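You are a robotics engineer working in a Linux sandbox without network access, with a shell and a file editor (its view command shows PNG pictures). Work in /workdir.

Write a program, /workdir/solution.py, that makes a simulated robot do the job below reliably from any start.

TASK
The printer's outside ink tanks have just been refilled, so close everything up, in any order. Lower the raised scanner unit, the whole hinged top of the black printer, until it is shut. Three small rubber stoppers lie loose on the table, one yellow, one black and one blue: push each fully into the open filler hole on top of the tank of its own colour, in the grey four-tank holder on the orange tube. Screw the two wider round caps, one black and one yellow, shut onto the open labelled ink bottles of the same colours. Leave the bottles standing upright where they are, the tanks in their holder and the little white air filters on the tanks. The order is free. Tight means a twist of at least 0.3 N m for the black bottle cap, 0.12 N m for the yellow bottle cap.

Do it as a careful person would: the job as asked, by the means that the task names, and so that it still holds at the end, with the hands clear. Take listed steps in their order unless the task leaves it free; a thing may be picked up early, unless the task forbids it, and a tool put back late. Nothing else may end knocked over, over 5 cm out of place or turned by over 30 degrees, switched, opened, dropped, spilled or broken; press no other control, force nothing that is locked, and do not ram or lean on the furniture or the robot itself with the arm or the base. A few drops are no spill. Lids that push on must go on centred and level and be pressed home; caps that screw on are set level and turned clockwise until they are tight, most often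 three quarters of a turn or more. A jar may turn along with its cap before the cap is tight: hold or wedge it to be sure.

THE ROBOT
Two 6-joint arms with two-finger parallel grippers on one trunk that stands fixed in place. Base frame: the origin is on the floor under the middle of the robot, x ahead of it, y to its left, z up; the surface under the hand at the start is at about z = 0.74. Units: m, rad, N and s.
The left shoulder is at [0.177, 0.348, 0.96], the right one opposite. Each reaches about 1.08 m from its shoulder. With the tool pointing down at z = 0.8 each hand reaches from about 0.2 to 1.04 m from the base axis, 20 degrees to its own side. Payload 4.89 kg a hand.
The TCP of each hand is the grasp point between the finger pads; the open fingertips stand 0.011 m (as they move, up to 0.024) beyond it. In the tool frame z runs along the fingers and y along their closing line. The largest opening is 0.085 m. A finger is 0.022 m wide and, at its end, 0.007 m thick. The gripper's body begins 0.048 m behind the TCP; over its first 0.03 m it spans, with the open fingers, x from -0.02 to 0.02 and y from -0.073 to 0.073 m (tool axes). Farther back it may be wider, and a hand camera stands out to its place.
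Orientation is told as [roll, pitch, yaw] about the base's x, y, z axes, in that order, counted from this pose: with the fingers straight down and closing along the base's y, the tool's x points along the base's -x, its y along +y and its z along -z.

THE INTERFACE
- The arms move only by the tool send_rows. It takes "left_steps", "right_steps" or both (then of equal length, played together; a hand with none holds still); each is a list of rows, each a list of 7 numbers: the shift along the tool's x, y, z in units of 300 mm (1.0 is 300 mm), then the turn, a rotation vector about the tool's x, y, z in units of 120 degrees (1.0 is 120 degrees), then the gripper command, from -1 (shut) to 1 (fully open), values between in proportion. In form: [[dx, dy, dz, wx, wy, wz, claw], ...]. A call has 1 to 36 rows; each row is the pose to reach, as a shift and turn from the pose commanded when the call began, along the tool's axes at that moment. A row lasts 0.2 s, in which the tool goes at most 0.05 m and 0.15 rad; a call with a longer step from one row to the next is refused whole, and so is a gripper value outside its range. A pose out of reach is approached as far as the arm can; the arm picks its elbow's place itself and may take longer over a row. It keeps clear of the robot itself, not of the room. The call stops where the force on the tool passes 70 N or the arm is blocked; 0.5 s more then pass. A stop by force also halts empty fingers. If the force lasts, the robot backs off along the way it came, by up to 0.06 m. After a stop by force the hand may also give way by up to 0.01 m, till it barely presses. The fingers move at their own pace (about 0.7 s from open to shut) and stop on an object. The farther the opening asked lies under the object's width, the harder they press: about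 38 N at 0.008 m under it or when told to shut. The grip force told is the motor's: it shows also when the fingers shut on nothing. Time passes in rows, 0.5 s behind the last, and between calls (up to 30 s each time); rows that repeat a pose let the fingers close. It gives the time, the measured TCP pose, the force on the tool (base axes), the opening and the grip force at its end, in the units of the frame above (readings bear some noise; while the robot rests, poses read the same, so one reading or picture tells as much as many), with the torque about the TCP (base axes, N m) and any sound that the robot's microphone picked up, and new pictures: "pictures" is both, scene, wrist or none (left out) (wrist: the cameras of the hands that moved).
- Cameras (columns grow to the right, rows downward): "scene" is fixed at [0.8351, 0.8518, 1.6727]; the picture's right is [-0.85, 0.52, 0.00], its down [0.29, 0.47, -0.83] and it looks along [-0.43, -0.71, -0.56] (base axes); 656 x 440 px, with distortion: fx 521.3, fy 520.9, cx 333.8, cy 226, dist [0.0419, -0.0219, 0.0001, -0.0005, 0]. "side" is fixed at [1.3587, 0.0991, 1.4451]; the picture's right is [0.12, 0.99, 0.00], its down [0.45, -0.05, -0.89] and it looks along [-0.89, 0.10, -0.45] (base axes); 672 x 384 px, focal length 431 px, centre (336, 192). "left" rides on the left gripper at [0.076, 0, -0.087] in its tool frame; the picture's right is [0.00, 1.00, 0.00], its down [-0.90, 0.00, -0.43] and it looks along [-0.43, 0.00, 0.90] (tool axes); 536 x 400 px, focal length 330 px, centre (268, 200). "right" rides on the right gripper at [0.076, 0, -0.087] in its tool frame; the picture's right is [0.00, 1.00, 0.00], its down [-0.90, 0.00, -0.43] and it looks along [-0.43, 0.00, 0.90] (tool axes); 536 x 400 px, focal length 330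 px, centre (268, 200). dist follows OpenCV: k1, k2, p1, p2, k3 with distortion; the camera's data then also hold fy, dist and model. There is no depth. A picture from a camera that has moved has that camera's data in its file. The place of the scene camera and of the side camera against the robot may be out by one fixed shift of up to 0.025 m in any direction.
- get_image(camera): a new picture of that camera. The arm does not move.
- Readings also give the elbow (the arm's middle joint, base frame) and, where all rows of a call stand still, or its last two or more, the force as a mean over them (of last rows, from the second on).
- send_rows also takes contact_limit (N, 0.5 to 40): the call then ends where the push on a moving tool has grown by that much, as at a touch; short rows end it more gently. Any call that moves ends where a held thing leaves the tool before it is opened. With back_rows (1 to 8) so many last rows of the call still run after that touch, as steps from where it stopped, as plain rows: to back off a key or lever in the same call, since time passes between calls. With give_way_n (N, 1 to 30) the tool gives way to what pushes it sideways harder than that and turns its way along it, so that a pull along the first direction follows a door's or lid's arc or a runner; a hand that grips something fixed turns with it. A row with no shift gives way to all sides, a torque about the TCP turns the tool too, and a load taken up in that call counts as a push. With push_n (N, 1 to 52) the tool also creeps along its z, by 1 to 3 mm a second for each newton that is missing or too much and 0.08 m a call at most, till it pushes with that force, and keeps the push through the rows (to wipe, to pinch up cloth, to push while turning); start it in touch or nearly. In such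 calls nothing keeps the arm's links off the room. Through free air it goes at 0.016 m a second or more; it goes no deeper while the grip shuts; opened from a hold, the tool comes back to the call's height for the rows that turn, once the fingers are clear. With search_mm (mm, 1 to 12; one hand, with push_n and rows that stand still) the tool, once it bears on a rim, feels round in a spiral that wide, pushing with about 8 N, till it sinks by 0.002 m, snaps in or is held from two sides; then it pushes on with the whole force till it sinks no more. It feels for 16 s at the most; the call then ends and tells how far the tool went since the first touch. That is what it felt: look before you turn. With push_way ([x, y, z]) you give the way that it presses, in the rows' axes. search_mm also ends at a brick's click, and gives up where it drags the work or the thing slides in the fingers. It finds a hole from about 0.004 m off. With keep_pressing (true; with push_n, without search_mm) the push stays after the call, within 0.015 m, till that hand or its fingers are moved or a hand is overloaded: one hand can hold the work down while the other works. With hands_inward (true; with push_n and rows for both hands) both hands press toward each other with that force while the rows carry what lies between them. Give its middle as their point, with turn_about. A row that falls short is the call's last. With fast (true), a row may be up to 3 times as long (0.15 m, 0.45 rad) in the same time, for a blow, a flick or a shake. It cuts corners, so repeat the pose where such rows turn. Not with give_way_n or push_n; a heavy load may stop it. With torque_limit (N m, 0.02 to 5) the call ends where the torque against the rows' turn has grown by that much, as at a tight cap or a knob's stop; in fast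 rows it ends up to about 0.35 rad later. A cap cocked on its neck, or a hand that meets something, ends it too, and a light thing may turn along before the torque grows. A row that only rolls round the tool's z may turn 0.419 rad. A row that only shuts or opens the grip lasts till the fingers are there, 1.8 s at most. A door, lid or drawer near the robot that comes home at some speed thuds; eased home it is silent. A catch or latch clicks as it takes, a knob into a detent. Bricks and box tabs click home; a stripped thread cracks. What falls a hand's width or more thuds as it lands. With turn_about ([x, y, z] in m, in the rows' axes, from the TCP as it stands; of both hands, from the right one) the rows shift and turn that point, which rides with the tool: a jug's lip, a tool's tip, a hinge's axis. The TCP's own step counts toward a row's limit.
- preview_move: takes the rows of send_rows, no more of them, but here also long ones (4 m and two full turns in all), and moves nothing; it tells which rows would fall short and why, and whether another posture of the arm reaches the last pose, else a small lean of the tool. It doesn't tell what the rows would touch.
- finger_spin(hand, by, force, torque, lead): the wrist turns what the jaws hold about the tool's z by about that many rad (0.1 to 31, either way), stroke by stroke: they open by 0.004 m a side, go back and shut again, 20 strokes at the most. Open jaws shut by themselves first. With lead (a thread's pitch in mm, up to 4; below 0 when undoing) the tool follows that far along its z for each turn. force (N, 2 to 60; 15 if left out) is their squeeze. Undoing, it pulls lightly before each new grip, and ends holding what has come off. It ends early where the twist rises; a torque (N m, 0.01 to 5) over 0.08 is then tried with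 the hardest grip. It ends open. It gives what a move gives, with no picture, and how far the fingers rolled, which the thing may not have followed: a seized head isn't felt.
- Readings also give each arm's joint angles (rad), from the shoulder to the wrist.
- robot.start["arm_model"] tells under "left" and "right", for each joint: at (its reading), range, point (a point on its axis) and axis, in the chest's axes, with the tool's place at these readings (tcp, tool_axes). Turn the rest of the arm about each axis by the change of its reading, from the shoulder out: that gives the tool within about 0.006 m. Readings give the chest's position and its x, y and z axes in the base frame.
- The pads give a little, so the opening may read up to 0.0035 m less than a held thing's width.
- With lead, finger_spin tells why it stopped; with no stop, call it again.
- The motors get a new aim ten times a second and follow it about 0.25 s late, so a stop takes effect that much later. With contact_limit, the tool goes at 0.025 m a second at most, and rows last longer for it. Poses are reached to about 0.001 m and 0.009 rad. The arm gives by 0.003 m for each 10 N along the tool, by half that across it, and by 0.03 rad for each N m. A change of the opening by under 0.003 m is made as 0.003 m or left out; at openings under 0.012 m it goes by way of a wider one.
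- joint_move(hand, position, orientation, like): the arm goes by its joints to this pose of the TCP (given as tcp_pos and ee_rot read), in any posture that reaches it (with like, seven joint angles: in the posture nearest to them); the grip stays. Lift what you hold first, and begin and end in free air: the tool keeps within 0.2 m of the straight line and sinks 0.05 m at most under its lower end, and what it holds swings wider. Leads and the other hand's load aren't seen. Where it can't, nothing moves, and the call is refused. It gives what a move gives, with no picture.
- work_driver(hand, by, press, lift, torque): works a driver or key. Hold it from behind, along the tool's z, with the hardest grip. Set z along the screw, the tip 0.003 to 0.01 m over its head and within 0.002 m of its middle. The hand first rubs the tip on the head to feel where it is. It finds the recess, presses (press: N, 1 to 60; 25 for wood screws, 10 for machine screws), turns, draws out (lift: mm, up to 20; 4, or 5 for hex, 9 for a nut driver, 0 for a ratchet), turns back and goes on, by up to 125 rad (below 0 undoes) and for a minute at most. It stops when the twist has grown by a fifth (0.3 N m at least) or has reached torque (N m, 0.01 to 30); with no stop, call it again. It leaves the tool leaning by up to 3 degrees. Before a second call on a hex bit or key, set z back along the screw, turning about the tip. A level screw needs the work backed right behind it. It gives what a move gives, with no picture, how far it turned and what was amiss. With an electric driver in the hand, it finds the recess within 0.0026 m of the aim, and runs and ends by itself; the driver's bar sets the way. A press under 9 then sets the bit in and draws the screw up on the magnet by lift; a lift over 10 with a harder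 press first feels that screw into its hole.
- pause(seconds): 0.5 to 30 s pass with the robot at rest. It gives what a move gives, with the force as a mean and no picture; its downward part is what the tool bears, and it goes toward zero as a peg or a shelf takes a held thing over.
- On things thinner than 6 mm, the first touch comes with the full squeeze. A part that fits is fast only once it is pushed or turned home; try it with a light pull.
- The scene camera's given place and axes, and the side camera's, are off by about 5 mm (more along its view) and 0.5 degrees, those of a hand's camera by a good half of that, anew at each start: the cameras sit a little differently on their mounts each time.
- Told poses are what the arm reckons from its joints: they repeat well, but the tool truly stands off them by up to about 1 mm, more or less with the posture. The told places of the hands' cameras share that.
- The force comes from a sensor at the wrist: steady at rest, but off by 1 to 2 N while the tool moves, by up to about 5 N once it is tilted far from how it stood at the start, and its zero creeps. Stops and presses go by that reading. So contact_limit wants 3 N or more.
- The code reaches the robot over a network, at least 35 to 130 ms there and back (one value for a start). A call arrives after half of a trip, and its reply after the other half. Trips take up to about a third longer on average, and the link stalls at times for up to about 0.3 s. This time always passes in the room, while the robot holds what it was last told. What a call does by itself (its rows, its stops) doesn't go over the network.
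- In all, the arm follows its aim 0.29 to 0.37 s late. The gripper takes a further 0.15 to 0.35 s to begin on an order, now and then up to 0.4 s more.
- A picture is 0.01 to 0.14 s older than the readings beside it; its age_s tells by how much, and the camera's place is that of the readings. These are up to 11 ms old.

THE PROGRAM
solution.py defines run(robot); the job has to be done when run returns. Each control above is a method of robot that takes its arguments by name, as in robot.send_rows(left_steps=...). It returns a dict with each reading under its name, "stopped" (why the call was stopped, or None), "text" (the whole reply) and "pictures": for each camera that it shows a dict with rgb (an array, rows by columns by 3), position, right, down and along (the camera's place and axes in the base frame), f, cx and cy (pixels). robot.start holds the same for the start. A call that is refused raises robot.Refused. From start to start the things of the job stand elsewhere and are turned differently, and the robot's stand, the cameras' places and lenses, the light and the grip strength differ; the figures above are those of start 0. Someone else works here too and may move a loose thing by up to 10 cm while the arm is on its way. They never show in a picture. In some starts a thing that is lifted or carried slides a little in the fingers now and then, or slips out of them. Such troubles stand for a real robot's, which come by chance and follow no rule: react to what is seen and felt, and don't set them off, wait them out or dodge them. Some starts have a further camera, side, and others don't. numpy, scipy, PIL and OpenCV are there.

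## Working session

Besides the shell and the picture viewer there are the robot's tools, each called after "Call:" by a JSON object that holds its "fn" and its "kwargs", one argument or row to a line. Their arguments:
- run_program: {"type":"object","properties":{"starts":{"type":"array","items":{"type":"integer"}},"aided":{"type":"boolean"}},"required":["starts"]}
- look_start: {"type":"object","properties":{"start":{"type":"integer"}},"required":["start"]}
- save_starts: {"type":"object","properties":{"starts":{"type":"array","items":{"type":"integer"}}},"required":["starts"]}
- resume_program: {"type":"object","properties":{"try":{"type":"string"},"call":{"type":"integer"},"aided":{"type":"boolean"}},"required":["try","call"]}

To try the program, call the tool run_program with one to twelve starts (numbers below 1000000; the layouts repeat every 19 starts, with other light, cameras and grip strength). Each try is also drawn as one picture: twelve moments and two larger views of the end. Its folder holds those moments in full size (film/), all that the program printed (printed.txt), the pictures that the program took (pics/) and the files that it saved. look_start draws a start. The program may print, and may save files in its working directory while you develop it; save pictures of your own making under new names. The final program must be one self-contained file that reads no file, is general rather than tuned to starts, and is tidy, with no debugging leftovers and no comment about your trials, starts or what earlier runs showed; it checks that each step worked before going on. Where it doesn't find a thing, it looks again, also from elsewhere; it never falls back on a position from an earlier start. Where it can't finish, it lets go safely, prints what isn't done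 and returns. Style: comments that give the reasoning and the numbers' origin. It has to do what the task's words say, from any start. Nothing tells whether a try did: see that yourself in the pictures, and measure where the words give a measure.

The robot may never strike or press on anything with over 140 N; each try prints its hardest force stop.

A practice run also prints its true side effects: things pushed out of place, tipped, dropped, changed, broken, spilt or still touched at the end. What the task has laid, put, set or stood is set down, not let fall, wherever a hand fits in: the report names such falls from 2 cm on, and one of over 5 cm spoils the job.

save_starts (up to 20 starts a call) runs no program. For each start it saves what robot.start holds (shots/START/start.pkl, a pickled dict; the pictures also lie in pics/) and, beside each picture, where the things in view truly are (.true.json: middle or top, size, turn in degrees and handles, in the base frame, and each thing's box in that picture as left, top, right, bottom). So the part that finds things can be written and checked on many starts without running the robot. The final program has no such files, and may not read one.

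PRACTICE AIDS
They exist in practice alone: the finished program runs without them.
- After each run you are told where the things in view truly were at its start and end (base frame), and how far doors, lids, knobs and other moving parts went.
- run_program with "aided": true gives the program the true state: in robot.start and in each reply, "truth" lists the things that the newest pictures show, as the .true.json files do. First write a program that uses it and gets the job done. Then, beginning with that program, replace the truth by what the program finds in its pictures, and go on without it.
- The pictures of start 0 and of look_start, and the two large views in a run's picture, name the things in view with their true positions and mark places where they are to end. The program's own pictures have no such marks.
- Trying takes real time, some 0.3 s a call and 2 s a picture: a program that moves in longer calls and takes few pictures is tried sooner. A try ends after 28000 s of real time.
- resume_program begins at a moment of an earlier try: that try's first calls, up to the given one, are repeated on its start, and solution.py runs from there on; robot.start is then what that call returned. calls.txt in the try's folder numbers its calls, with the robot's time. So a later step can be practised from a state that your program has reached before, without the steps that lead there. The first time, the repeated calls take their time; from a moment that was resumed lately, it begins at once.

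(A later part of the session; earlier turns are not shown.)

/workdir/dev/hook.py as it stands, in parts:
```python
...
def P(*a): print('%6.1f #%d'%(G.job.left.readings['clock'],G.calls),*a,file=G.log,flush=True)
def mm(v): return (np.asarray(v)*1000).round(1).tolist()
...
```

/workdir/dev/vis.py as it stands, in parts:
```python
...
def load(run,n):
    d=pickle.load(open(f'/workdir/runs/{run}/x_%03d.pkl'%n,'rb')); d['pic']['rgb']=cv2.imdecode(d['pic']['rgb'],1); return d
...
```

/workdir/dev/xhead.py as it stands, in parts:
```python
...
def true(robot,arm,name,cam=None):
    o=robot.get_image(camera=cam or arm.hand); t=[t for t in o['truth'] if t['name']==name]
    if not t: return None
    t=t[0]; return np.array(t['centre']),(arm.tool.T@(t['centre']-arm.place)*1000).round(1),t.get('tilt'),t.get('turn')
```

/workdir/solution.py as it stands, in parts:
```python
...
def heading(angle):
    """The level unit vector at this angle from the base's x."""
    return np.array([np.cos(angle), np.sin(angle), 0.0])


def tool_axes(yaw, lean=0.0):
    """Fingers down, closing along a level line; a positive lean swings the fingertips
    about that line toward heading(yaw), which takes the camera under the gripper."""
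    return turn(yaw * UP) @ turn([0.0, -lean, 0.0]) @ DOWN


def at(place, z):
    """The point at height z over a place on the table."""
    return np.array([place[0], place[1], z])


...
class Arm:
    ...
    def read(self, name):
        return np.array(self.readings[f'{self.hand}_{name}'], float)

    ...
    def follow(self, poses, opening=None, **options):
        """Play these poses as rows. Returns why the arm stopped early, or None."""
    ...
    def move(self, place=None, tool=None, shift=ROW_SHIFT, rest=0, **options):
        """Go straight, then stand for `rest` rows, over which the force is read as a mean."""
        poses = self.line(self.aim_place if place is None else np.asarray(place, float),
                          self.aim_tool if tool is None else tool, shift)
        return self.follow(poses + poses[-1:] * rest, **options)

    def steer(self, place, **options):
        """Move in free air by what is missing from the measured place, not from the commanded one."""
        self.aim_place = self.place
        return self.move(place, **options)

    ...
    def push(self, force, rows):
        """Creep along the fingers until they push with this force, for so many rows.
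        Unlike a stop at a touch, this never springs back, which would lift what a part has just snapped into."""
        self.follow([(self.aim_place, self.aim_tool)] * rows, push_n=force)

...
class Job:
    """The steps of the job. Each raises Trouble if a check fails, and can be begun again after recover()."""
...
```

```bash
cd /workdir && cat lg.sh; cat dev/hook.py; grep -l search_mm dev/*.py src*/*.py; ls runs | tr '\n' ' '
```

```text
#!/bin/bash
# condensed log
for r in "$@"; do echo "== $r"; grep -v "survey\|(true) ink tube\|(true) scanner\|grip . 0.0" runs/$r*/log.txt | sed 's/stopped in row \([0-9]*\) (.* hand): the \(force\|torque\)[a-z ]\{0,14\}/STOP\1/; s/contact_limit/cl/; s/torque_limit/tl/; s/  */ /g' | cut -c1-170; done


import pickle, traceback, time, sys
np.set_printoptions(precision=4,suppress=True,linewidth=220)
TN={'cyan stopper':'cyan tank stopper','yellow stopper':'yellow tank stopper','black stopper':'black tank stopper','black cap':'black bottle cap','yellow cap':'yellow bottle cap',
 'black bottle':'black ink bottle','yellow bottle':'yellow ink bottle','cyan tank':'cyan ink tank','yellow tank':'yellow ink tank','black tank':'black ink tank','magenta tank':'magenta ink tank'}
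class G: T={}; n=0; calls=0; job=None; log=open('log.txt','w'); views=[]
def P(*a): print('%6.1f #%d'%(G.job.left.readings['clock'],G.calls),*a,file=G.log,flush=True)
def mm(v): return (np.asarray(v)*1000).round(1).tolist()
def err(name):
    t=G.T.get(TN[name]); p=G.job.desk.places.get(name)
    return (name,None if p is None else p.round(4).tolist(),'err',mm(p-t['centre'][:2]) if t and p is not None else '')
def wrap(owner,name,after,before=None):
    f=owner[name] if isinstance(owner,dict) else getattr(owner,name)
    def g(*a,**k):
        if before: before(*a,**k)
        r=f(*a,**k)
        if after: after(r,*a,**k)
        return r
    if isinstance(owner,dict): owner[name]=g
    else: setattr(owner,name,g)
def setjob(r,s,robot):
    G.job=s
    for t in robot.start.get('truth',[]): G.T[t['name']]=t
    def pic(o,camera):
        G.calls+=1
        for t in o.get('truth',[]):
            old=G.T.get(t['name'])
            if old and 'filter' not in t['name'] and (np.linalg.norm(np.subtract(old['centre'],t['centre']))>0.004 or abs((old.get('tilt') or 0)-(t.get('tilt') or 0))>2): P('   (true)',t['name'],t['centre'],'tilt',t.get('tilt'),t.get('foot_top_z'))
            G.T[t['name']]=t
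        a=s.arms[HANDS.index(camera)]; G.n+=1
        pickle.dump(dict(pic={k:(cv2.imencode('.png',v)[1] if k=='rgb' else v) for k,v in o['pictures'][camera].items()},st={k:v for k,v in a.readings.items() if k not in('pictures','arm_model')},truth=o.get('truth'),mount=s.cameras[a].mount),open('x_%03d.pkl'%G.calls,'wb'))
        for arm,name in [(a_,a_.load[0]) for a_ in s.arms if a_.load]:
            t=[t for t in o.get('truth',[]) if t['name']==TN[name]]
            if t: P('   in hand',name,mm(arm.tool.T@(t[0]['centre']-arm.place)),'tilt',t[0].get('tilt'))
    wrap(robot,'get_image',pic)
    def sent(o,**k): G.calls+=1
    wrap(robot,'send_rows',sent)
wrap(Job,'__init__',setjob)
wrap(Job,'survey',lambda r,s:P('survey',{n:(err(n)[3] or err(n)[1]) for n in s.desk.places if 'tank' not in n or 'cyan' in n},round(s.desk.holder_turn,3)))
wrap(Job,'map_desk',lambda r,s,v:r or P('doubt',len(v),sorted(s.desk.places)))
wrap(Job,'measure_loose',lambda r,s,a,n:P('measured',a.hand,*err(n),'angle %.0f tilt %.0f'%(np.degrees(r[0].angle),np.degrees(r[1])),'mount',mm(s.cameras[a].mount)))
wrap(Job,'measure_tanks',lambda r,s:P('tanks',[err(n)[3] or err(n)[1] for n in TANKS],'turn %.3f'%s.desk.holder_turn,G.holes[-4:]))
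wrap(Job,'measure_bottle',lambda r,s,a,n:P('bottle',a.hand,*err(n)))
wrap(Camera,'fit',lambda r,s,si,k,p,a=None:P('  fit',len(si),'cost %.2f miss %.2f'%(r.cost,r.miss*1000),'shift',mm(r.place-p),'angle %.0f'%np.degrees(r.angle)))
G.holes=[]
def hole(r,v,c,near,*a):
    G.holes.append(round(float(r[0]),2))
    if len(v)==1: P('  hole %.2f'%r[0],mm(r[1]-near))
wrap(globals(),'find_hole',hole)
wrap(globals(),'find_neck',lambda r,v,near,w,step=0,capped=0:step or P('  neck',len(v),'%.2f'%r[0],mm(r[1]-near)))
wrap(globals(),'find_name_plate',lambda r,v:P('  plate',r))
for n in ('plug','cap','shut_scanner','move_aside','tip_up','set_down','recover','tighten','pick'): wrap(Job,n,None,lambda s,*a,n=n,**k:P(n.upper(),k or '',*[getattr(x,'hand',x) for x in a if isinstance(x,(str,Arm))]))
def followed(r,a,poses,opening=None,**k):
    heard=[l for l in a.readings['text'].split('\n') if 'heard' in l]
    for l in a.readings['text'].split('\n'):
        if 'out of reach' in l: P('   SHORT',l)
    if k or r or heard: P('    ',a.hand[0],k,a.place,'yaw %.2f'%a.read('ee_rot')[2],'F',a.force,'Tz',a.torque[2],'op',a.opening,(r or '')[:52],*heard)
    elif sys._getframe(3).f_code.co_name=='screw' and len(poses)>3 and a.opening<0.03: P('       yaw %.2f Tz %.2f'%(a.read('ee_rot')[2],a.torque[2]),a.force)
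wrap(Arm,'follow',followed)
wrap(Arm,'grip',lambda r,a,o:P('     grip',a.hand[0],o,'->',r,a.place,a.force))
def trouble(s,*a): P('TROUBLE',*a)
Trouble.__init__=trouble
_run=run
def run(robot):
    t=time.time()
    try: _run(robot)
    except Exception: traceback.print_exc(file=G.log); G.log.flush(); print(traceback.format_exc()[-600:])
    P('end; real %.0f s, cpu %.0f s, %d pictures'%(time.time()-t,time.process_time(),G.n))
wrap(globals(),'end_evenness',lambda r,v,m,a:P('  end %.2f'%r,a.round(1)))
002_start0 003_start0 004_start0 005_start0 006_start0 007_start0 008_start0 009_start0 010_start1 010_start12 010_start13 010_start16 010_start17 010_start18 010_start4 010_start6 010_start8 010_start9 011_start0 012_start0 013_start3 013_start5 014_start5 015_start5 016_start0 017_start0 018_start0 019_start0 020_start0 021_start19 021_start22 022_start19 023_start19 023_start20 023_start21 023_start23 023_start24 023_start25 024_start21 025_start21 026_start21 027_start23 028_start0 029_start12 030_start12 031_start12 032_start24 032_start26 032_start27 032_start28 032_start29 032_start30 033_start26 034_start24 034_start26 034_start27 
```

```bash
cd /workdir && for r in runs/03[124]_start* runs/02[3-9]_start*; do n=$(basename $r); [ -f $r/log.txt ] || continue; ./lg.sh $n | awk -v n=$n '/ CAP /{c=$4; k=0; on=1; s=""} on && /push_n/ && !/tl/{k++; s=s" "$8} /TIGHTEN|TROUBLE/{ if(on){print n, c, k, $3, substr(s,1,70)}; on=0}'; done
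```

```text
032_start24 black 2 TIGHTEN  -0.3025 -0.3047
032_start24 yellow 2 TIGHTEN  0.8897] 0.8802]
032_start26 black 4 TIGHTEN  -0.347 -0.3489 -0.3479 -0.3496
032_start26 yellow 2 TIGHTEN  0.8894] 0.8803]
032_start27 black 25 TROUBLE  -0.1932 -0.1952 -0.1939 -0.1972 -0.1955 -0.1942 -0.1966 -0.1958 -0.19
032_start27 yellow 3 TIGHTEN  0.8891] 0.8892] 0.8798]
032_start27 black 2 TIGHTEN  -0.1924 -0.1948
032_start28 black 2 TIGHTEN  -0.3922 -0.3938
032_start28 yellow 2 TIGHTEN  0.8925] 0.8871]
032_start29 black 2 TIGHTEN  -0.2658 -0.2678
032_start29 yellow 2 TIGHTEN  0.8899] 0.8804]
032_start30 black 2 TIGHTEN  -0.2555 -0.2588
032_start30 yellow 2 TIGHTEN  0.8893] 0.8802]
034_start24 black 50 TROUBLE  -0.3031 -0.3029 -0.3051 -0.3047 -0.3035 -0.3035 -0.3061 -0.3066 -0.30
034_start24 yellow 50 TROUBLE  0.8892] 0.8893] 0.8893] 0.8892] 0.8895] 0.8895] 0.8893] 0.8893] 0.889
034_start24 black 14 TIGHTEN  -0.3029 -0.303 -0.3056 -0.3056 -0.3044 -0.3047 -0.307 -0.307 -0.3062 
034_start24 yellow 4 TIGHTEN  0.89 0.89 0.8807] 0.8807]
034_start26 black 14 TIGHTEN  -0.347 -0.3468 -0.3486 -0.3487 -0.3483 -0.3482 -0.3504 -0.3508 -0.35 
034_start26 yellow 4 TIGHTEN  0.8888] 0.8888] 0.8793] 0.8793]
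034_start27 black 6 TIGHTEN  -0.1924 -0.1925 -0.1926 -0.1957 -0.1958 -0.1958
034_start27 yellow 4 TIGHTEN  0.8874] 0.8874] 0.8778] 0.8778]
023_start19 black 0 TIGHTEN 
023_start19 yellow 0 TIGHTEN 
023_start20 black 0 TIGHTEN 
023_start20 yellow 0 TIGHTEN 
023_start21 black 0 TIGHTEN 
023_start21 yellow 0 TIGHTEN 
023_start23 black 0 TIGHTEN 
023_start23 yellow 0 TIGHTEN 
023_start24 black 0 TIGHTEN 
023_start24 yellow 0 TIGHTEN 
023_start25 black 0 TIGHTEN 
023_start25 yellow 0 TIGHTEN 
```

```bash
cd /workdir && cat dev/x34.py; sed -n 120,130p runs/034_start24/calls.txt | cut -c1-250; grep -l search_mm runs/*/calls.txt; cat dev/ed.py; cat build.sh
```

```text
def _run(robot):
    """the stoppers only, with drops at random moments of the carry"""
    job=Job(robot); rng=np.random.default_rng(int(robot.start['left_tcp_pos'][0]*1e4)+SEED); left={'n':{}}
    f0=Arm.follow
    def follow(a,poses,opening=None,**k):
        if a.load and 'stopper' in a.load[0] and a.load[1]==left.get('h',a.load[1]) and a.load[1]>0.032 and not k and poses[-1][0][2]>0.89 and a.place[2]<0.85 and left['n'].get(a.load[0],0)<DROPS:
            left['n'][a.load[0]]=left['n'].get(a.load[0],0)+1
            i=rng.integers(1,max(2,len(poses)-3)); P('DROP at row',i,'of',len(poses),poses[i][0])
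            claws=[-1.0]*i+[-0.75]*3
            part=poses[:i+3]; claws=claws[:len(part)]
            rows=[[*map(float,a.aim_tool.T@(p-a.aim_place)/0.3),*map(float,turn_of(a.aim_tool.T@t)/np.radians(120)),c] for (p,t),c in zip(part,claws)]
            a.readings.update(robot.send_rows(left_steps=rows)); a.aim_place,a.aim_tool=a.place,a.tool; a.aim_opening=0.01; f0(a,[(a.aim_place,a.aim_tool)],0)
            return 'the held thing left the tool'
        return f0(a,poses,opening,**k)
    Arm.follow=follow
    steps=['cyan','black','yellow']
    for _ in range(DROPS+4):
        for c in list(steps):
            try: job.survey(); job.plug(c); steps.remove(c)
            except Trouble as e:
                try: job.recover()
                except Trouble as e: pass
    print('left',steps)
SEED=0; DROPS=2
120 170.6 s send_rows
121 172.1 s send_rows
122 172.9 s send_rows
123 175.6 s send_rows
124 175.7 s get_image
125 176.6 s send_rows
126 178.4 s send_rows
127 180.3 s send_rows
128 181.3 s send_rows
129 182.2 s send_rows
130 184.1 s send_rows
def sub(path, pairs):
    s=open(path).read()
    for a,b in pairs:
        assert s.count(a)==1,(path,a,s.count(a))
        s=s.replace(a,b)
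    open(path,'w').write(s)
#!/bin/bash
cd /workdir; cat src/*.py > solution.py; [ "$1" = dev ] && cat dev/hook.py >> solution.py; python -m py_compile solution.py && wc -l solution.py
```

```bash
cd /workdir && cat > dev/x35.py <<'EOF'
def _run(robot):
    job=Job(robot); arm=job.left; arm.aim_opening=0
    tool=tool_axes(0.85); seat=np.array([0.3888,-0.3048,0.88]); rim=0.89
    arm.move(at(seat,0.90),tool)
    arm.move(rest=4); f0,t0=arm.force,arm.torque
    P('zero',f0,t0)
    def tryat(p):
        if arm.place[2]<rim+0.002: arm.move(at(arm.aim_place,rim+0.006))
        arm.steer(at(p,rim+0.004))
        arm.push(7,8)
        F,T=arm.force-f0,arm.torque-t0
        c=np.cross(F,T)/(F@F); c=c+F*(-0.0265-c[2])/F[2]
        print('off',mm(arm.place[:2]-seat[:2]),'z %.4f'%arm.place[2],'F',F.round(1),'T',T.round(2),'contact',mm(c[:2]),'tilt',arm.read('ee_rot')[:2])
        return arm.place[2]<0.885,c[:2]
    for r in (0.005,0.003,0.002):
        for a in range(0,360,60):
            ok,c=tryat(seat+r*heading(np.radians(a)))
            if ok: return
    p=seat+0.002*heading(0)
    for i in range(12):
        ok,c=tryat(p)
        if ok: return
        p=at(arm.place[:2]+0.0006*c/np.linalg.norm(c),0)
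EOF
cat src/*.py dev/hook.py dev/x35.py > solution.py
```

```text
(no output)
```

Call:
{"fn": "resume_program", "kwargs": {
  "try": "034_start24",
  "call": 124,
  "aided": true
}}

```text
start 24: the program ran to its end; ended at 287 s after 82 calls; force stops 0; side effects: black bottle/cap is still touched; picture: runs/035_start24/film.png
truly, at the start (base frame, m): scanner unit middle [1.004, 0.29, 0.987], turned to 31.3 degrees (shut 0.0, open 50.0); cyan tank stopper middle [0.38, 0.0, 0.748], turned -90.0 degrees; cyan ink tank middle [0.603, -0.002, 0.782], turned -90.0 degrees; yellow tank stopper middle [0.42, 0.07, 0.748], turned -90.0 degrees; yellow ink tank middle [0.558, 0.042, 0.782], turned -90.0 degrees; black tank stopper middle [0.44, -0.06, 0.748], turned -90.0 degrees; black ink tank middle [0.558, -0.002, 0.782], turned -90.0 degrees; black ink bottle middle [0.389, -0.305, 0.801], turned -85.0 degrees; yellow ink bottle middle [0.365, 0.293, 0.801], turned 162.0 degrees
truly, at the end (base frame, m): scanner unit middle [1.004, 0.29, 0.987], turned to 31.3 degrees (shut 0.0, open 50.0); cyan tank stopper middle [0.603, -0.002, 0.825], turned -95.0 degrees; cyan ink tank middle [0.603, -0.002, 0.782], turned -90.0 degrees; yellow tank stopper middle [0.558, 0.043, 0.825], turned -95.0 degrees; yellow ink tank middle [0.558, 0.043, 0.782], turned -90.0 degrees; black tank stopper middle [0.559, -0.002, 0.825], turned -85.0 degrees; black ink tank middle [0.559, -0.002, 0.782], turned -90.0 degrees; black ink bottle middle [0.39, -0.305, 0.802], turned -85.0 degrees; yellow ink bottle middle [0.365, 0.293, 0.801], turned 162.0 degrees; black bottle cap middle [0.39, -0.305, 0.861], turned -41.0 degrees; funnel middle [0.625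, -0.265, 0.769], turned -70.0 degrees; waste ink beaker middle [0.62, -0.465, 0.778], turned -90.0 degrees; air filter middle [0.57, 0.008, 0.83], turned -90.0 degrees; cyan bottle cap middle [0.759, -0.327, 0.858], turned -92.0 degrees; air filter middle [0.592, 0.008, 0.83], turned -90.0 degrees; cyan ink bottle middle [0.759, -0.327, 0.801], turned -92.0 degrees
truly, parts that move: scanner unit turns from 0 (shut) to 50 (open) degrees: 31.3 at the start, 31.3 to 31.3 on the way, 31.3 at the end; spray bottle trigger turns from 0 (shut) to 20 (open) degrees: -0 at the start, -0 to -0 on the way, -0 at the end
 ] T [ 0.09 -0.05  0.  ] contact [7.5, 9.9] tilt [-0.005  0.003]
off [-2.9, -4.2] z 0.8900 F [ 0.1 -0.7  5.9] T [ 0.06  0.01 -0.01] contact [-1.9, 13.3] tilt [-0.004  0.005]
off [3.0, -4.3] z 0.8900 F [-0.6 -0.4  6. ] T [0.08 0.03 0.  ] contact [-2.2, 14.9] tilt [-0.004  0.007]
off [3.3, 0.0] z 0.8899 F [-0.8  0.2  6.7] T [ 0.09  0.   -0.01] contact [3.1, 12.3] tilt [-0.002  0.007]
off [1.6, 2.5] z 0.8898 F [-0.7  0.7  8.3] T [-0.05  0.02 -0.02] contact [-0.3, -8.4] tilt [-0.006  0.009]
off [-1.3, 2.3] z 0.8899 F [-0.9  0.1  8. ] T [ 0.02 -0.06  0.  ] contact [10.5, 2.1] tilt [-0.007  0.007]
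off [-2.5, -1.0] z 0.8899 F [-0.1  0.3  7.9] T [ 0.08 -0.05 -0.01] contact [6.6, 9.1] tilt [-0.005  0.003]
off [-2.0, -3.1] z 0.8899 F [-0.4  0.7  8.6] T [ 0.13 -0.01  0.01] contact [2.4, 13.0] tilt [-0.004  0.003]
off [1.4, -2.4] z 0.8901 F [-0.3  0.9  7.8] T [0.1  0.08 0.01] contact [-9.0, 9.8] tilt [-0.002  0.005]
off [1.7, 0.2] z 0.8898 F [-0.8  0.5  8.6] T [0.02 0.03 0.  ] contact [-1.0, 0.8] tilt [-0.003  0.007]
off [1.5, 1.1] z 0.8899 F [-0.7  0.3  6.8] T [0.02 0.02 0.  ] contact [-0.2, 1.8] tilt [-0.004  0.007]
off [-1.1, 1.4] z 0.8900 F [-0.3 -0.2  7.4] T [ 0.    0.02 -0.01] contact [-1.6, 0.7] tilt [-0.007  0.007]
off [-1.6, -0.6] z 0.8899 F [-0.2  0.3  6.6] T [ 0.05 -0.06 -0.01] contact [9.8, 6.3] tilt [-0.005  0.005]
off [-0.4, -2.5] z 0.8898 F [-0.5  0.3  8.3] T [ 0.08 -0.11  0.01] contact [14.9, 8.7] tilt [-0.005  0.003]
off [0.7, -2.3] z 0.8900 F [-0.1 -0.1  6.6] T [0.09 0.05 0.  ] contact [-7.2, 14.0] tilt [-0.004  0.005]
off [2.3, 0.4] z 0.8900 F [-0.2 -0.8  7.7] T [0.02 0.09 0.  ] contact [-10.9, 5.3] tilt [-0.003  0.009]
off [1.4, 0.1] z 0.8898 F [-0.3  0.2  8.3] T [0.03 0.11 0.  ] contact [-12.3, 3.0] tilt [-0.003  0.008]
off [1.5, -0.2] z 0.8898 F [-0.7 -0.1  8.5] T [ 0.03  0.05 -0.01] contact [-3.7, 3.7] tilt [-0.003  0.009]
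off [1.4, 0.0] z 0.8899 F [ 0.2 -0.1  8.3] T [ 0.    0.13 -0.01] contact [-16.3, 0.4] tilt [-0.004  0.008]
off [0.5, 0.0] z 0.8900 F [-0.8  0.5  8.1] T [-0.06 -0.02  0.  ] contact [5.1, -9.0] tilt [-0.006  0.007]
off [1.1, -1.0] z 0.8899 F [-0.6  0.   8.6] T [ 0.02  0.01 -0.01] contact [0.7, 2.2] tilt [-0.005  0.007]
off [0.8, -0.6] z 0.8901 F [-0.3 -0.4  8.1] T [0.02 0.02 0.  ] contact [-1.5, 3.8] tilt [-0.005  0.009]
off [0.8, -0.4] z 0.8899 F [ 0.  -0.2  8.5] T [ 0.01  0.07 -0.01] contact [-8.2, 1.8] tilt [-0.005  0.007]
off [0.7, -0.9] z 0.8806 F [-0.4 -0.1  7.4] T [0.05 0.03 0.01] contact [-2.6, 7.2] tilt [-0.004  0.005]
```

```bash
cd /workdir && grep -n "def set_cap" -A48 src_023/60_job.py | sed -n 14,52p; grep -n "def feel\|def probe\|def touch" -A16 src_023/20_arm.py; for r in runs/02[13]_start* runs/022*; do n=$(basename $r); [ -f $r/log.txt ] || continue; echo $n; ./lg.sh $n | awk '/in hand .* cap/{on=1} on{print} /TIGHTEN|TROUBLE/{on=0}' | grep -v "neck 1\|TIGHTEN" | cut -c1-120; done
```

```text
312-            self.move_aside(name, arm, 0.0)
313-        self.pick(arm, name, 0.0, grasps[choice], CAP_OPEN, CAP_WIDTH)
314-        seat = at(desk.places[bottle], TABLE + CAP_GRIP + CAP_RISE + 0.0035)
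315-        # From 3 cm beyond the bottle the camera sees the neck's ring past the cap.
316-        desk.travel(arm, at(seat, CARRY) + 0.03 * heading(yaw), tool_axes(yaw))
317-        self.check_load(arm, CAP_WIDTH)
318-        score, seen = find_neck([self.cameras[arm].look()], seat[:2], 0.008)
319-        if score < 0.3 or np.linalg.norm(seen - seat[:2]) > 0.004:
320-            raise Trouble(f'the {bottle} has been moved')
321-        # On the neck's rim the cap stands 9 mm higher than seated. As it may have slid in the fingers, the
322-        # rim is felt first, 4 mm aside along the closing line, the one way in which it cannot slide.
323-        tool = tool_axes(yaw)
324-        arm.steer(seat + 0.025 * UP)
325-        rim = arm.touch(seat + 0.004 * tool[:, 1] + 0.02 * UP, seat[2], 5)
326-        if rim < seat[2] + 0.002:
327-            raise Trouble(f'the {name} does not meet its bottle')
328-        for beside in PROBES:
329-            self.check_load(arm, CAP_WIDTH)
330-            if arm.touch(at(seat + tool @ beside, rim + 0.004), rim - 0.014, 5) < rim - 0.005:
331-                break
332-        else:
333-            raise Trouble(f'the {name} does not go on its bottle')
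334-        # The thread holds it from here on: lifting it would lift the bottle.
335-        arm.grip(CAP_OPEN)
336-        del self.loads[arm]
337-        self.loose.remove(name)
338-        arm.lift(CARRY)
339-
340-    def tighten(self, screwer, colour):
341-        """Screw a started cap home while the other hand keeps the bottle from turning along."""
342-        desk, holder, bottle = self.desk, self.desk.other(screwer), f'{colour} bottle'
343-        _, gap, grasp, tool, yaw, wait = desk.choose_hold(holder, bottle)
344-        if gap < 0.002:
345-            raise Trouble(f'there is no room to hold the {bottle}')
346-        stand_off = at(grasp, grasp[2] + 0.012) - 0.05 * np.cross(tool[:, 1], UP)
347-        seat, begin = at(desk.places[bottle], TABLE + CAP_GRIP + CAP_RISE), tool_axes(yaw)
89:    def touch(self, over, z, force):
90-        """Come sideways to a point in free air, then down until this force is felt, to z at the most.
91-        Returns the height at which the tool stands then."""
92-        self.move(at(self.aim_place, max(over[2], self.aim_place[2])))
93-        self.steer(over)
94-        self.lower(z, force)
95-        return self.place[2]
96-
97-    def grip(self, opening):
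98-        """Drive the fingers to this opening and return the one that they reach."""
99-        self.move(opening=opening)
100-        return self.opening
101-
102-    def sweep(self, start, end):
103-        """Poses on a straight line whose turning is taken from the joints' own way between the two
104-        postures, so that the wrist turns the way round that its limits allow."""
105-        q = self.chain.inverse([start[0], end[0]], [start[1], end[1]])[0]
021_start19
 179.2 #126 in hand black cap [0.4, -0.0, 17.9] tilt 0
 182.8 #129 l {'cl': 6} [ 0.4361 -0.183 0.8801] yaw 0.85 F [-0.4 0. 1.5] Tz -0.01 op 0.0236 STOP1hanged 
 184.1 #130 l {'push_n': 6} [ 0.4362 -0.1831 0.88 ] yaw 0.85 F [-0.8 0.9 6.9] Tz -0.01 op 0.0236 
 187.4 #131 l {'push_n': 6} [ 0.4364 -0.1835 0.8787] yaw -0.84 F [-0.2 -0.9 4. ] Tz 0.02 op 0.0236 
 308.6 #196 in hand yellow cap [1.8, 1.6, 18.2] tilt 0
 312.0 #199 r {'cl': 6} [0.4334 0.137 0.8896] yaw 0.84 F [-0.5 -0.4 1.4] Tz -0.03 op 0.0236 STOP1hanged
 312.0 #199 TROUBLE the yellow cap does not go on its bottle
 400.2 #249 in hand yellow cap [1.3, 1.0, 18.8] tilt 1
 403.5 #252 r {'cl': 6} [0.4331 0.136 0.8895] yaw 0.85 F [-0.5 -0.9 0.9] Tz 0.0 op 0.0236 STOP1hanged
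 403.5 #252 TROUBLE the yellow cap does not go on its bottle
 462.4 #290 in hand yellow cap [1.1, 1.5, 18.5] tilt 0
 465.7 #293 r {'cl': 6} [0.4331 0.1367 0.8896] yaw 0.84 F [-0.7 -0.5 1. ] Tz -0.01 op 0.0236 STOP1hanged
 465.7 #293 TROUBLE the yellow cap does not go on its bottle
 525.4 #331 in hand yellow cap [1.2, 0.5, 17.5] tilt 0
 528.6 #334 r {'cl': 6} [0.4328 0.137 0.8887] yaw 0.85 F [-0.6 0. 1.3] Tz -0.02 op 0.0236 STOP1hanged
 528.6 #334 TROUBLE the yellow cap does not go on its bottle
021_start22
 261.6 #179 in hand black cap [-0.3, 0.7, 14.4] tilt 0
 265.1 #182 l {'cl': 6} [ 0.3986 -0.3505 0.8765] yaw 0.84 F [ 0.2 -0.8 1.5] Tz 0.02 op 0.0232 STOP1hanged 
 266.4 #183 l {'push_n': 6} [ 0.3986 -0.3505 0.8765] yaw 0.84 F [-0.2 0.2 6.5] Tz 0.01 op 0.0232 
 269.6 #184 l {'push_n': 6} [ 0.3986 -0.3511 0.8756] yaw -0.86 F [ 1. -0.8 5.9] Tz 0.05 op 0.0232 
 383.8 #248 in hand yellow cap [0.4, 0.1, 18.1] tilt 0
 387.2 #251 l {'cl': 6} [0.3591 0.351 0.8793] yaw 0.85 F [ 0.9 -0.5 0.8] Tz 0.0 op 0.0232 STOP1hanged 
 388.5 #252 l {'push_n': 6} [0.3596 0.351 0.8793] yaw 0.85 F [-0.5 -0.8 6.8] Tz 0.0 op 0.0232 
 391.7 #253 l {'push_n': 6} [0.3595 0.3514 0.8784] yaw -0.85 F [-0.6 -2. 5.3] Tz 0.04 op 0.0232 
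023_start19
 181.1 #129 in hand black cap [0.1, 0.8, 18.0] tilt 0
 185.5 #133 l {'cl': 5} [ 0.4324 -0.1818 0.8891] yaw 0.84 F [-0.6 0. 0.8] Tz 0.0 op 0.0236 STOP1
 188.9 #136 l {'cl': 5} [ 0.4356 -0.1833 0.8798] yaw 0.84 F [-0.3 0.1 1.4] Tz 0.0 op 0.0236 STOP1
 321.5 #205 in hand yellow cap [1.6, 0.7, 19.6] tilt 0
 325.8 #209 r {'cl': 5} [0.4302 0.1399 0.8901] yaw 0.84 F [-0.6 -0.4 1.7] Tz 0.0 op 0.0236 STOP1
 328.8 #212 r {'cl': 5} [0.4327 0.137 0.8901] yaw 0.84 F [-0.4 -0.2 0.8] Tz -0.02 op 0.0236 STOP1
 332.2 #215 r {'cl': 5} [0.4335 0.138 0.8809] yaw 0.84 F [-0.8 -0.4 1.2] Tz -0.02 op 0.0236 STOP1
023_start20
 225.4 #153 in hand black cap [0.1, -0.4, 18.7] tilt 0
 229.8 #157 r {'cl': 5} [ 0.3542 -0.4797 0.8893] yaw 0.85 F [-0.6 0. 0.8] Tz 0.01 op 0.0234 STOP1
 233.2 #160 r {'cl': 5} [ 0.356 -0.4819 0.8796] yaw 0.85 F [-0.2 -0.4 1.1] Tz 0.02 op 0.0234 STOP1
 369.6 #229 in hand yellow cap [-0.8, -0.3, 17.2] tilt 0
 374.1 #233 r {'cl': 5} [0.3743 0.3297 0.8886] yaw 0.85 F [ 0. -0.7 1.5] Tz 0.01 op 0.0234 STOP1
 377.5 #236 r {'cl': 5} [0.3768 0.3266 0.8792] yaw 0.85 F [-0.4 -0.1 1.7] Tz 0.0 op 0.0234 STOP1
023_start21
 279.2 #190 in hand black cap [0.3, -0.4, 17.7] tilt 0
 283.2 #194 r {'cl': 5} [ 0.4374 -0.447 0.8889] yaw 0.85 F [1. 0.1 1.2] Tz -0.02 op 0.0237 STOP1
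 286.3 #197 r {'cl': 5} [ 0.4403 -0.4499 0.8795] yaw 0.85 F [ 0.8 -0.9 0.9] Tz -0.01 op 0.0237 STOP1
 417.0 #266 in hand yellow cap [-0.8, 0.1, 18.2] tilt 0
 421.0 #270 r {'cl': 5} [0.4234 0.0347 0.8888] yaw 0.85 F [ 0.1 -0.8 0.7] Tz 0.01 op 0.0237 STOP1
 423.8 #273 r {'cl': 5} [0.4266 0.0317 0.8889] yaw 0.85 F [ 0.5 -0.3 0.9] Tz -0.01 op 0.0237 STOP1
 426.6 #276 r {'cl': 5} [0.4279 0.0329 0.8888] yaw 0.85 F [ 0.6 -0.4 1.3] Tz 0.0 op 0.0237 STOP1
 429.8 #279 r {'cl': 5} [0.4254 0.0311 0.8794] yaw 0.85 F [ 0.5 -0.6 0.8] Tz 0.01 op 0.0237 STOP1
023_start23
 235.0 #154 in hand black cap [-0.9, 0.9, 18.5] tilt 0
 239.7 #158 r {'cl': 5} [ 0.4474 -0.4141 0.8894] yaw 0.85 F [-0.2 -0.1 1.2] Tz 0.01 op 0.0238 STOP1
 242.9 #161 r {'cl': 5} [ 0.4494 -0.4154 0.8895] yaw 0.85 F [-0.2 0. 1.8] Tz 0.03 op 0.0238 STOP1
 246.1 #164 r {'cl': 5} [ 0.4514 -0.414 0.8894] yaw 0.85 F [-0.3 -0.2 1.5] Tz 0.01 op 0.0238 STOP1
 249.3 #167 r {'cl': 5} [ 0.4481 -0.4177 0.8895] yaw 0.85 F [-0.1 -0.4 1.4] Tz 0.01 op 0.0238 STOP1
 252.5 #170 r {'cl': 5} [ 0.4511 -0.416 0.8894] yaw 0.85 F [ 0.1 -0.3 1.6] Tz 0.02 op 0.0238 STOP1
 255.8 #173 r {'cl': 5} [ 0.4499 -0.4143 0.8896] yaw 0.85 F [-0.3 0.2 1.2] Tz 0.03 op 0.0238 STOP1
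 259.4 #176 r {'cl': 5} [ 0.4502 -0.4178 0.8799] yaw 0.85 F [-0.2 0.1 1. ] Tz 0.01 op 0.0238 STOP1
 400.7 #245 in hand yellow cap [0.3, 1.6, 18.3] tilt 1
 405.4 #249 r {'cl': 5} [0.4183 0.1143 0.89 ] yaw 0.86 F [-0.1 -0.3 1.7] Tz 0.03 op 0.0238 STOP1
 408.7 #252 r {'cl': 5} [0.4209 0.1116 0.8893] yaw 0.86 F [-0.1 -0.1 -0.2] Tz 0.01 op 0.0238 STOP1
 411.9 #255 r {'cl': 5} [0.4224 0.1139 0.8899] yaw 0.86 F [ 0. -0.5 1.4] Tz 0.03 op 0.0238 STOP1
 415.2 #258 r {'cl': 5} [0.4193 0.111 0.8895] yaw 0.86 F [-0.3 -0.1 1.5] Tz 0.02 op 0.0238 STOP1
 418.5 #261 r {'cl': 5} [0.4225 0.1118 0.8894] yaw 0.86 F [-0.2 0. 1.3] Tz 0.02 op 0.0238 STOP1
 421.7 #264 r {'cl': 5} [0.42 0.1133 0.8899] yaw 0.86 F [-0.2 -0.4 1.3] Tz 0.01 op 0.0238 STOP1
 425.6 #267 r {'cl': 5} [0.4208 0.1104 0.8804] yaw 0.86 F [-0.2 -0.4 1.3] Tz 0.02 op 0.0238 STOP1
023_start24
 181.4 #128 in hand black cap [-1.2, -0.3, 18.2] tilt 0
 185.6 #132 l {'cl': 5} [ 0.3861 -0.3027 0.8889] yaw 0.85 F [-0.2 -0.3 0.8] Tz 0.02 op 0.0232 STOP1
 188.8 #135 l {'cl': 5} [ 0.3881 -0.3044 0.8795] yaw 0.85 F [-0.2 -0.6 0.3] Tz 0.01 op 0.0232 STOP1
 323.4 #206 in hand yellow cap [1.2, -0.1, 18.2] tilt 0
 327.6 #210 r {'cl': 5} [0.3628 0.2958 0.8894] yaw 0.85 F [ 0. -0.4 1.3] Tz -0.01 op 0.0232 STOP1
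 331.0 #213 r {'cl': 5} [0.3659 0.2932 0.8797] yaw 0.85 F [-0.5 -0.7 1.3] Tz 0.01 op 0.0232 STOP1
023_start25
 309.7 #198 in hand black cap [1.4, 0.5, 18.3] tilt 0
 314.4 #202 r {'cl': 5} [ 0.5542 -0.3741 0.8901] yaw 0.85 F [-0.2 0.1 1.2] Tz 0.01 op 0.0237 STOP1
 317.5 #205 r {'cl': 5} [ 0.5576 -0.3772 0.8898] yaw 0.85 F [-0.7 0.5 2.2] Tz 0.01 op 0.0237 STOP1
 320.6 #208 r {'cl': 5} [ 0.5582 -0.3758 0.8893] yaw 0.85 F [-0.6 -0.3 -0.5] Tz -0.01 op 0.0237 STOP1
 323.7 #211 r {'cl': 5} [ 0.5566 -0.378 0.8897] yaw 0.85 F [-0.7 0.1 1.6] Tz 0.0 op 0.0237 STOP1
 326.9 #214 r {'cl': 5} [ 0.5592 -0.3778 0.8899] yaw 0.85 F [-0.5 -0.4 1.4] Tz 0.01 op 0.0237 STOP1
 330.4 #217 r {'cl': 5} [ 0.5569 -0.3758 0.8803] yaw 0.85 F [-0.5 0.3 1. ] Tz 0.01 op 0.0237 STOP1
 466.9 #287 in hand yellow cap [0.4, -0.2, 18.2] tilt 0
 471.4 #291 l {'cl': 5} [ 0.3301 -0.0443 0.8891] yaw 0.85 F [0.7 0.4 2.1] Tz -0.01 op 0.0237 STOP1
 474.9 #294 l {'cl': 5} [ 0.3333 -0.0461 0.8797] yaw 0.85 F [-0.2 1. 2.3] Tz -0.01 op 0.0237 STOP1
```

```bash
cd /workdir && head -5 runs/035_start24/printed.txt; python - <<'EOF'
import json,glob
f=sorted(glob.glob('shots/*/pics/*.true.json'))[0]
d=json.load(open(f))
for t in (d if isinstance(d,list) else d.get('things',d)):
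    if 'black' in t['name'] and ('cap' in t['name'] or 'bottle' in t['name']): print(t)
EOF
ls dev
```

```text
off [5.5, 0.0] z 0.8899 F [-0.8  0.1  6.8] T [0.13 0.01 0.  ] contact [1.6, 18.5] tilt [-0.002  0.007]
off [2.3, 4.2] z 0.8900 F [-0.3 -0.1  8.2] T [ 0.07  0.12 -0.01] contact [-13.6, 8.8] tilt [-0.003  0.009]
off [-2.8, 3.9] z 0.8900 F [-0.9  0.3  8.3] T [ 0.   -0.06  0.  ] contact [10.1, -1.0] tilt [-0.007  0.007]
off [-4.8, -1.2] z 0.8898 F [-0.4  0.4  8. ] T [ 0.09 -0.05  0.  ] contact [7.5, 9.9] tilt [-0.005  0.003]
off [-2.9, -4.2] z 0.8900 F [ 0.1 -0.7  5.9] T [ 0.06  0.01 -0.01] contact [-1.9, 13.3] tilt [-0.004  0.005]
{'name': 'black ink bottle', 'centre': [0.435, -0.183, 0.801], 'size': [0.042, 0.042, 0.123], 'yaw': -84.0, 'tilt': 0, 'foot_top_z': [0.74, 0.863]}
a1.py
a2.py
a3.py
a4.py
a5.py
base.py
c2.py
c3.py
crop.py
e1.py
e2.py
e3.py
e4.py
e5.py
e6.py
e7.py
ed.py
ev.py
h.py
hook.py
kin.py
lay.py
lg.py
m1.py
m2.py
m3.py
m4.py
m5.py
mock.py
mounts.pkl
p1.py
p2.py
q.py
rect.py
sheet.py
v1.py
v10.py
v11.py
v12.py
v13.py
v14.py
v15.py
v2.py
v3.py
v4.py
v5.py
v6.py
v7.py
v8.py
v9.py
vis.py
why.py
why2.py
why3.py
why4.py
x1.py
x2.py
x3.py
x30.py
x31.py
x32.py
x33.py
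x34.py
x35.py
x4.py
x5.py
xhead.py
```

```bash
cd /workdir && cat > dev/x36.py <<'EOF'
def _run(robot):
    job=Job(robot); arm=job.left; arm.aim_opening=0
    tool=tool_axes(0.85); seat=np.array([0.3888,-0.3048,0.88]); rim=0.89
    arm.move(at(seat,0.90),tool)
    arm.steer(at(seat+OFF,rim+0.003))
    print(arm.place, arm.readings['clock'])
    arm.follow([(arm.aim_place,arm.aim_tool)]*6,push_n=8,search_mm=4)
    print(arm.readings['text'][:900])
    print(arm.place, arm.readings['clock'])
    robot.get_image(camera='left')
OFF=np.array([-0.001,0.001,0])
EOF
cat src/*.py dev/hook.py dev/x36.py > solution.py
```

```text
(no output)
```

Call:
{"fn": "resume_program", "kwargs": {
  "try": "034_start24",
  "call": 124,
  "aided": true
}}

```text
start 24: the program ran to its end; ended at 195 s after 4 calls; force stops 0; side effects: black bottle/cap is still touched; picture: runs/036_start24/film.png
truly, at the start (base frame, m): scanner unit middle [1.004, 0.29, 0.987], turned to 31.3 degrees (shut 0.0, open 50.0); cyan tank stopper middle [0.38, 0.0, 0.748], turned -90.0 degrees; cyan ink tank middle [0.603, -0.002, 0.782], turned -90.0 degrees; yellow tank stopper middle [0.42, 0.07, 0.748], turned -90.0 degrees; yellow ink tank middle [0.558, 0.042, 0.782], turned -90.0 degrees; black tank stopper middle [0.44, -0.06, 0.748], turned -90.0 degrees; black ink tank middle [0.558, -0.002, 0.782], turned -90.0 degrees; black ink bottle middle [0.389, -0.305, 0.801], turned -85.0 degrees; yellow ink bottle middle [0.365, 0.293, 0.801], turned 162.0 degrees
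truly, at the end (base frame, m): scanner unit middle [1.004, 0.29, 0.987], turned to 31.3 degrees (shut 0.0, open 50.0); cyan tank stopper middle [0.603, -0.002, 0.825], turned -95.0 degrees; cyan ink tank middle [0.603, -0.002, 0.782], turned -90.0 degrees; yellow tank stopper middle [0.558, 0.043, 0.825], turned -95.0 degrees; yellow ink tank middle [0.558, 0.043, 0.782], turned -90.0 degrees; black tank stopper middle [0.559, -0.002, 0.825], turned -85.0 degrees; black ink tank middle [0.559, -0.002, 0.782], turned -90.0 degrees; black ink bottle middle [0.389, -0.305, 0.802], turned -85.0 degrees; yellow ink bottle middle [0.365, 0.293, 0.801], turned 162.0 degrees; black bottle cap middle [0.389, -0.303, 0.871], turned -41.0 degrees; funnel middle [0.625, -0.265, 0.769], turned -70.0 degrees; waste ink beaker middle [0.62, -0.465, 0.778], turned -90.0 degrees; air filter middle [0.57, 0.008, 0.83], turned -90.0 degrees; cyan bottle cap middle [0.759, -0.327, 0.858], turned -92.0 degrees; air filter middle [0.592, 0.008, 0.83], turned -90.0 degrees; cyan ink bottle middle [0.759, -0.327, 0.801], turned -92.0 degrees
truly, parts that move: scanner unit turns from 0 (shut) to 50 (open) degrees: 31.3 at the start, 31.3 to 31.3 on the way, 31.3 at the end
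[ 0.3875 -0.3031  0.8936] 177.4
clock: 194.9
left_tcp_pos: [0.388, -0.3037, 0.8898]
left_ee_rot: [-0.003, 0.002, 0.852]
left_wrist_force: [0.4, 0.1, 7.7]
left_mean force: [0.01, -0.51, 7.67]
left_wrist_torque: [0.0, 0.09, -0.01]
left_opening: 0.0236
left_finger_force: 35.2
left_joint angles: [0.976, 0.815, 0.0, 1.068, 1.887, 1.569, 1.827]
left_elbow: [0.2278, 0.16, 1.2521]
right_tcp_pos: [0.4199, -0.4797, 1.3399]
right_ee_rot: [0.0, 0.0, 0.0]
right_wrist_force: [0.2, 0.0, -0.1]
right_mean force: [0.26, 0.05, -0.01]
right_wrist_torque: [0.01, 0.06, -0.01]
right_opening: 0.0851
right_finger_force: 0.0
right_joint angles: [-0.541, -0.222, 0.0, 1.236, 1.014, 1.571, -0.539]
right_elbow: [-0.0161, -0.3661, 1.375]
left joints allow a turn about the tool's z of: [4.887, -1.222]
the left tool went since the first touch: [0.0001, -0.0004, 0.0]
chest position: [-0.0, 0.0002, 0.96]
chest axes: [[1.0, 0.0, 0.0001], [0.0, 1.0, -0.00
[ 0.388  -0.3037  0.8898] 194.9
```

```bash
cd /workdir && ./lg.sh 034_start27 | awk '/CAP black/{exit} {print}' | grep -v " fit \| end " | cut -c1-150
```

```text
== 034_start27
 13.7 #10 PLUG cyan
 38.7 #25 measured left cyan stopper [0.3302, 0.0501] err [0.2, 0.1] angle -50 tilt 0 mount [-1.8, -0.8, 0.2, 0.7, -1.2, -3.5]
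 46.2 #31 tanks [[0.1, -0.9], [-0.6, 0.6], [-0.7, -0.5], [-1.5, 1.3]] turn 0.014 [0.63, 0.6, 0.68, 0.55]
 52.6 #37 neck 3 0.78 [1.8, -0.1]
 52.6 #37 bottle left yellow bottle [0.4098, 0.0559] err [-0.2, -0.1]
 52.6 #37 PICK left cyan stopper
 62.5 #42 l {'cl': 7} [0.3335 0.0469 0.7738] yaw 0.70 F [ 0.2 -0.3 0.6] Tz 0.01 op 0.016 
 63.8 #43 grip l 0 -> 0.0036 [0.3336 0.0469 0.7742] [0.3 0.1 0.7]
 64.7 #44 TROUBLE the cyan stopper has slipped
 64.7 #44 RECOVER 
 65.2 #45 l {} [0.3338 0.0468 0.8117] yaw 0.70 F [ 0.2 -0.8 -0.8] Tz -0.02 op 0.0 stopped in row 1 (left hand): the held thing left th
 68.1 #47 (true) cyan tank stopper [0.358, 0.043, 0.749] tilt 99 [0.734, 0.763]
 77.4 #54 PLUG black
 94.9 #62 measured left black stopper [0.3901, -0.01] err [0.1, -0.0] angle -139 tilt 0 mount [-1.8, -0.7, 0.2, 0.7, -1.1, -3.3]
 101.7 #68 tanks [[0.2, -1.1], [-0.6, 0.3], [-0.6, -0.6], [-1.4, 1.0]] turn 0.016 [0.65, 0.57, 0.68, 0.52]
 108.1 #74 neck 3 0.75 [0.0, -0.3]
 108.1 #74 bottle left yellow bottle [0.41, 0.0557] err [0.0, -0.3]
 108.1 #74 MOVE_ASIDE black stopper left
 108.1 #74 PICK {'leeway': 0.007} left black stopper
 113.2 #78 l {'cl': 7} [ 0.3901 -0.011 0.7674] yaw 0.52 F [ 0.2 -0.7 -0.3] Tz 0.0 op 0.0305 
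 114.5 #79 grip l 0 -> 0.0165 [ 0.3902 -0.011 0.7674] [ 0.5 -0.8 -0.2]
 115.4 #80 SET_DOWN left
 120.8 #82 l {'cl': 6} [ 0.4203 -0.0701 0.7664] yaw 0.00 F [ 0.6 -0.7 1. ] Tz 0.01 op 0.0165 STOP1
 126.3 #86 (true) black tank stopper [0.42, -0.07, 0.748] tilt 0 [0.74, 0.757]
 134.4 #90 measured left black stopper [0.4203, -0.0696] err [0.3, 0.4] angle -160 tilt 0 mount [-1.9, -0.7, 0.3, 0.8, -0.9, -3.3]
 140.8 #96 tanks [[-0.0, -0.7], [-0.4, 0.9], [-0.8, -0.9], [-1.2, 1.1]] turn 0.004 [0.67, 0.58, 0.72, 0.55]
 140.8 #96 PICK left black stopper
 148.9 #100 l {'cl': 7} [ 0.4166 -0.0711 0.7735] yaw -1.22 F [ 0.3 -0.2 0. ] Tz 0.0 op 0.016 
 150.4 #101 grip l 0 -> 0.0036 [ 0.4167 -0.0712 0.7738] [ 0.3 -0.4 0.8]
 154.2 #104 (true) black tank stopper [0.508, 0.048, 0.867] tilt 0 [0.859, 0.876]
 154.2 #104 in hand black stopper [0.6, 5.4, 28.5] tilt 0
 154.2 #104 hole 0.64 [0.5, -0.1]
 157.2 #106 l {'push_n': 15} [0.5054 0.044 0.8535] yaw -0.79 F [-0.9 -1.7 10.9] Tz 0.01 op 0.0048 
 159.1 #107 l {'push_n': 15} [0.5056 0.0431 0.8531] yaw -0.79 F [-2.2 -2.1 14.1] Tz 0.02 op 0.0048 
 162.7 #110 l {'push_n': 15} [0.5067 0.0424 0.8533] yaw -0.79 F [-1.8 1.5 14.1] Tz 0.04 op 0.0039 heard: snap
 164.2 #111 l {'push_n': 4} [0.5065 0.0426 0.8537] yaw -0.79 F [-1.1 0.2 3. ] Tz 0.02 op 0.0039 
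 168.0 #114 grip l 0 -> 0.0 [0.5067 0.0421 0.8699] [ 0.1 0.5 -0.9]
 169.5 #115 l {'cl': 25} [0.5067 0.0417 0.8559] yaw -0.79 F [-2.2 0.6 18.6] Tz 0.04 op 0.0 
 170.6 #116 PLUG yellow
 174.7 #118 (true) black tank stopper [0.51, 0.048, 0.825] tilt 0 [0.816, 0.833]
 183.1 #122 measured left yellow stopper [0.37, 0.1197] err [-0.0, -0.3] angle 133 tilt 0 mount [-1.9, -0.7, 0.3, 0.7, -0.8, -3.2]
 190.0 #128 tanks [[0.6, -1.3], [-0.4, 0.9], [-0.9, -0.5], [-0.4, 1.2]] turn 0.020 [0.59, 0.59, 0.71, 0.57]
 190.0 #128 MOVE_ASIDE yellow stopper left
 190.0 #128 PICK {'leeway': 0.007} left yellow stopper
 199.2 #132 l {'cl': 7} [0.3702 0.1195 0.7677] yaw -0.26 F [ 0.6 -0.3 0.3] Tz 0.01 op 0.03 
 200.4 #133 grip l 0 -> 0.0165 [0.3702 0.1195 0.7677] [ 0.5 -0.5 0.1]
 201.3 #134 SET_DOWN left
 207.8 #136 l {'cl': 6} [ 0.4206 -0.0699 0.7654] yaw 0.00 F [0.5 0.9 1.2] Tz 0.01 op 0.016 STOP1
 213.3 #140 (true) yellow tank stopper [0.421, -0.069, 0.749] tilt 50 [0.734, 0.764]
 222.1 #144 measured left yellow stopper [0.4228, -0.0701] err [1.8, -1.1] angle 138 tilt 0 mount [-2.0, -0.7, 0.4, 0.7, -0.7, -3.3]
 231.3 #150 tanks [[0.9, -1.4], [-0.6, 0.7], [-0.6, -0.5], [-0.4, 1.3]] turn 0.027 [0.6, 0.58, 0.69, 0.55]
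 231.3 #150 PICK left yellow stopper
 236.8 #154 l {'cl': 7} [ 0.4202 -0.0674 0.7775] yaw 0.84 F [ 0.7 -0.8 2.3] Tz 0.02 op 0.0165 STOP1
 237.6 #155 TROUBLE the fingers did not get hold of the yellow stopper
 237.6 #155 RECOVER 
```

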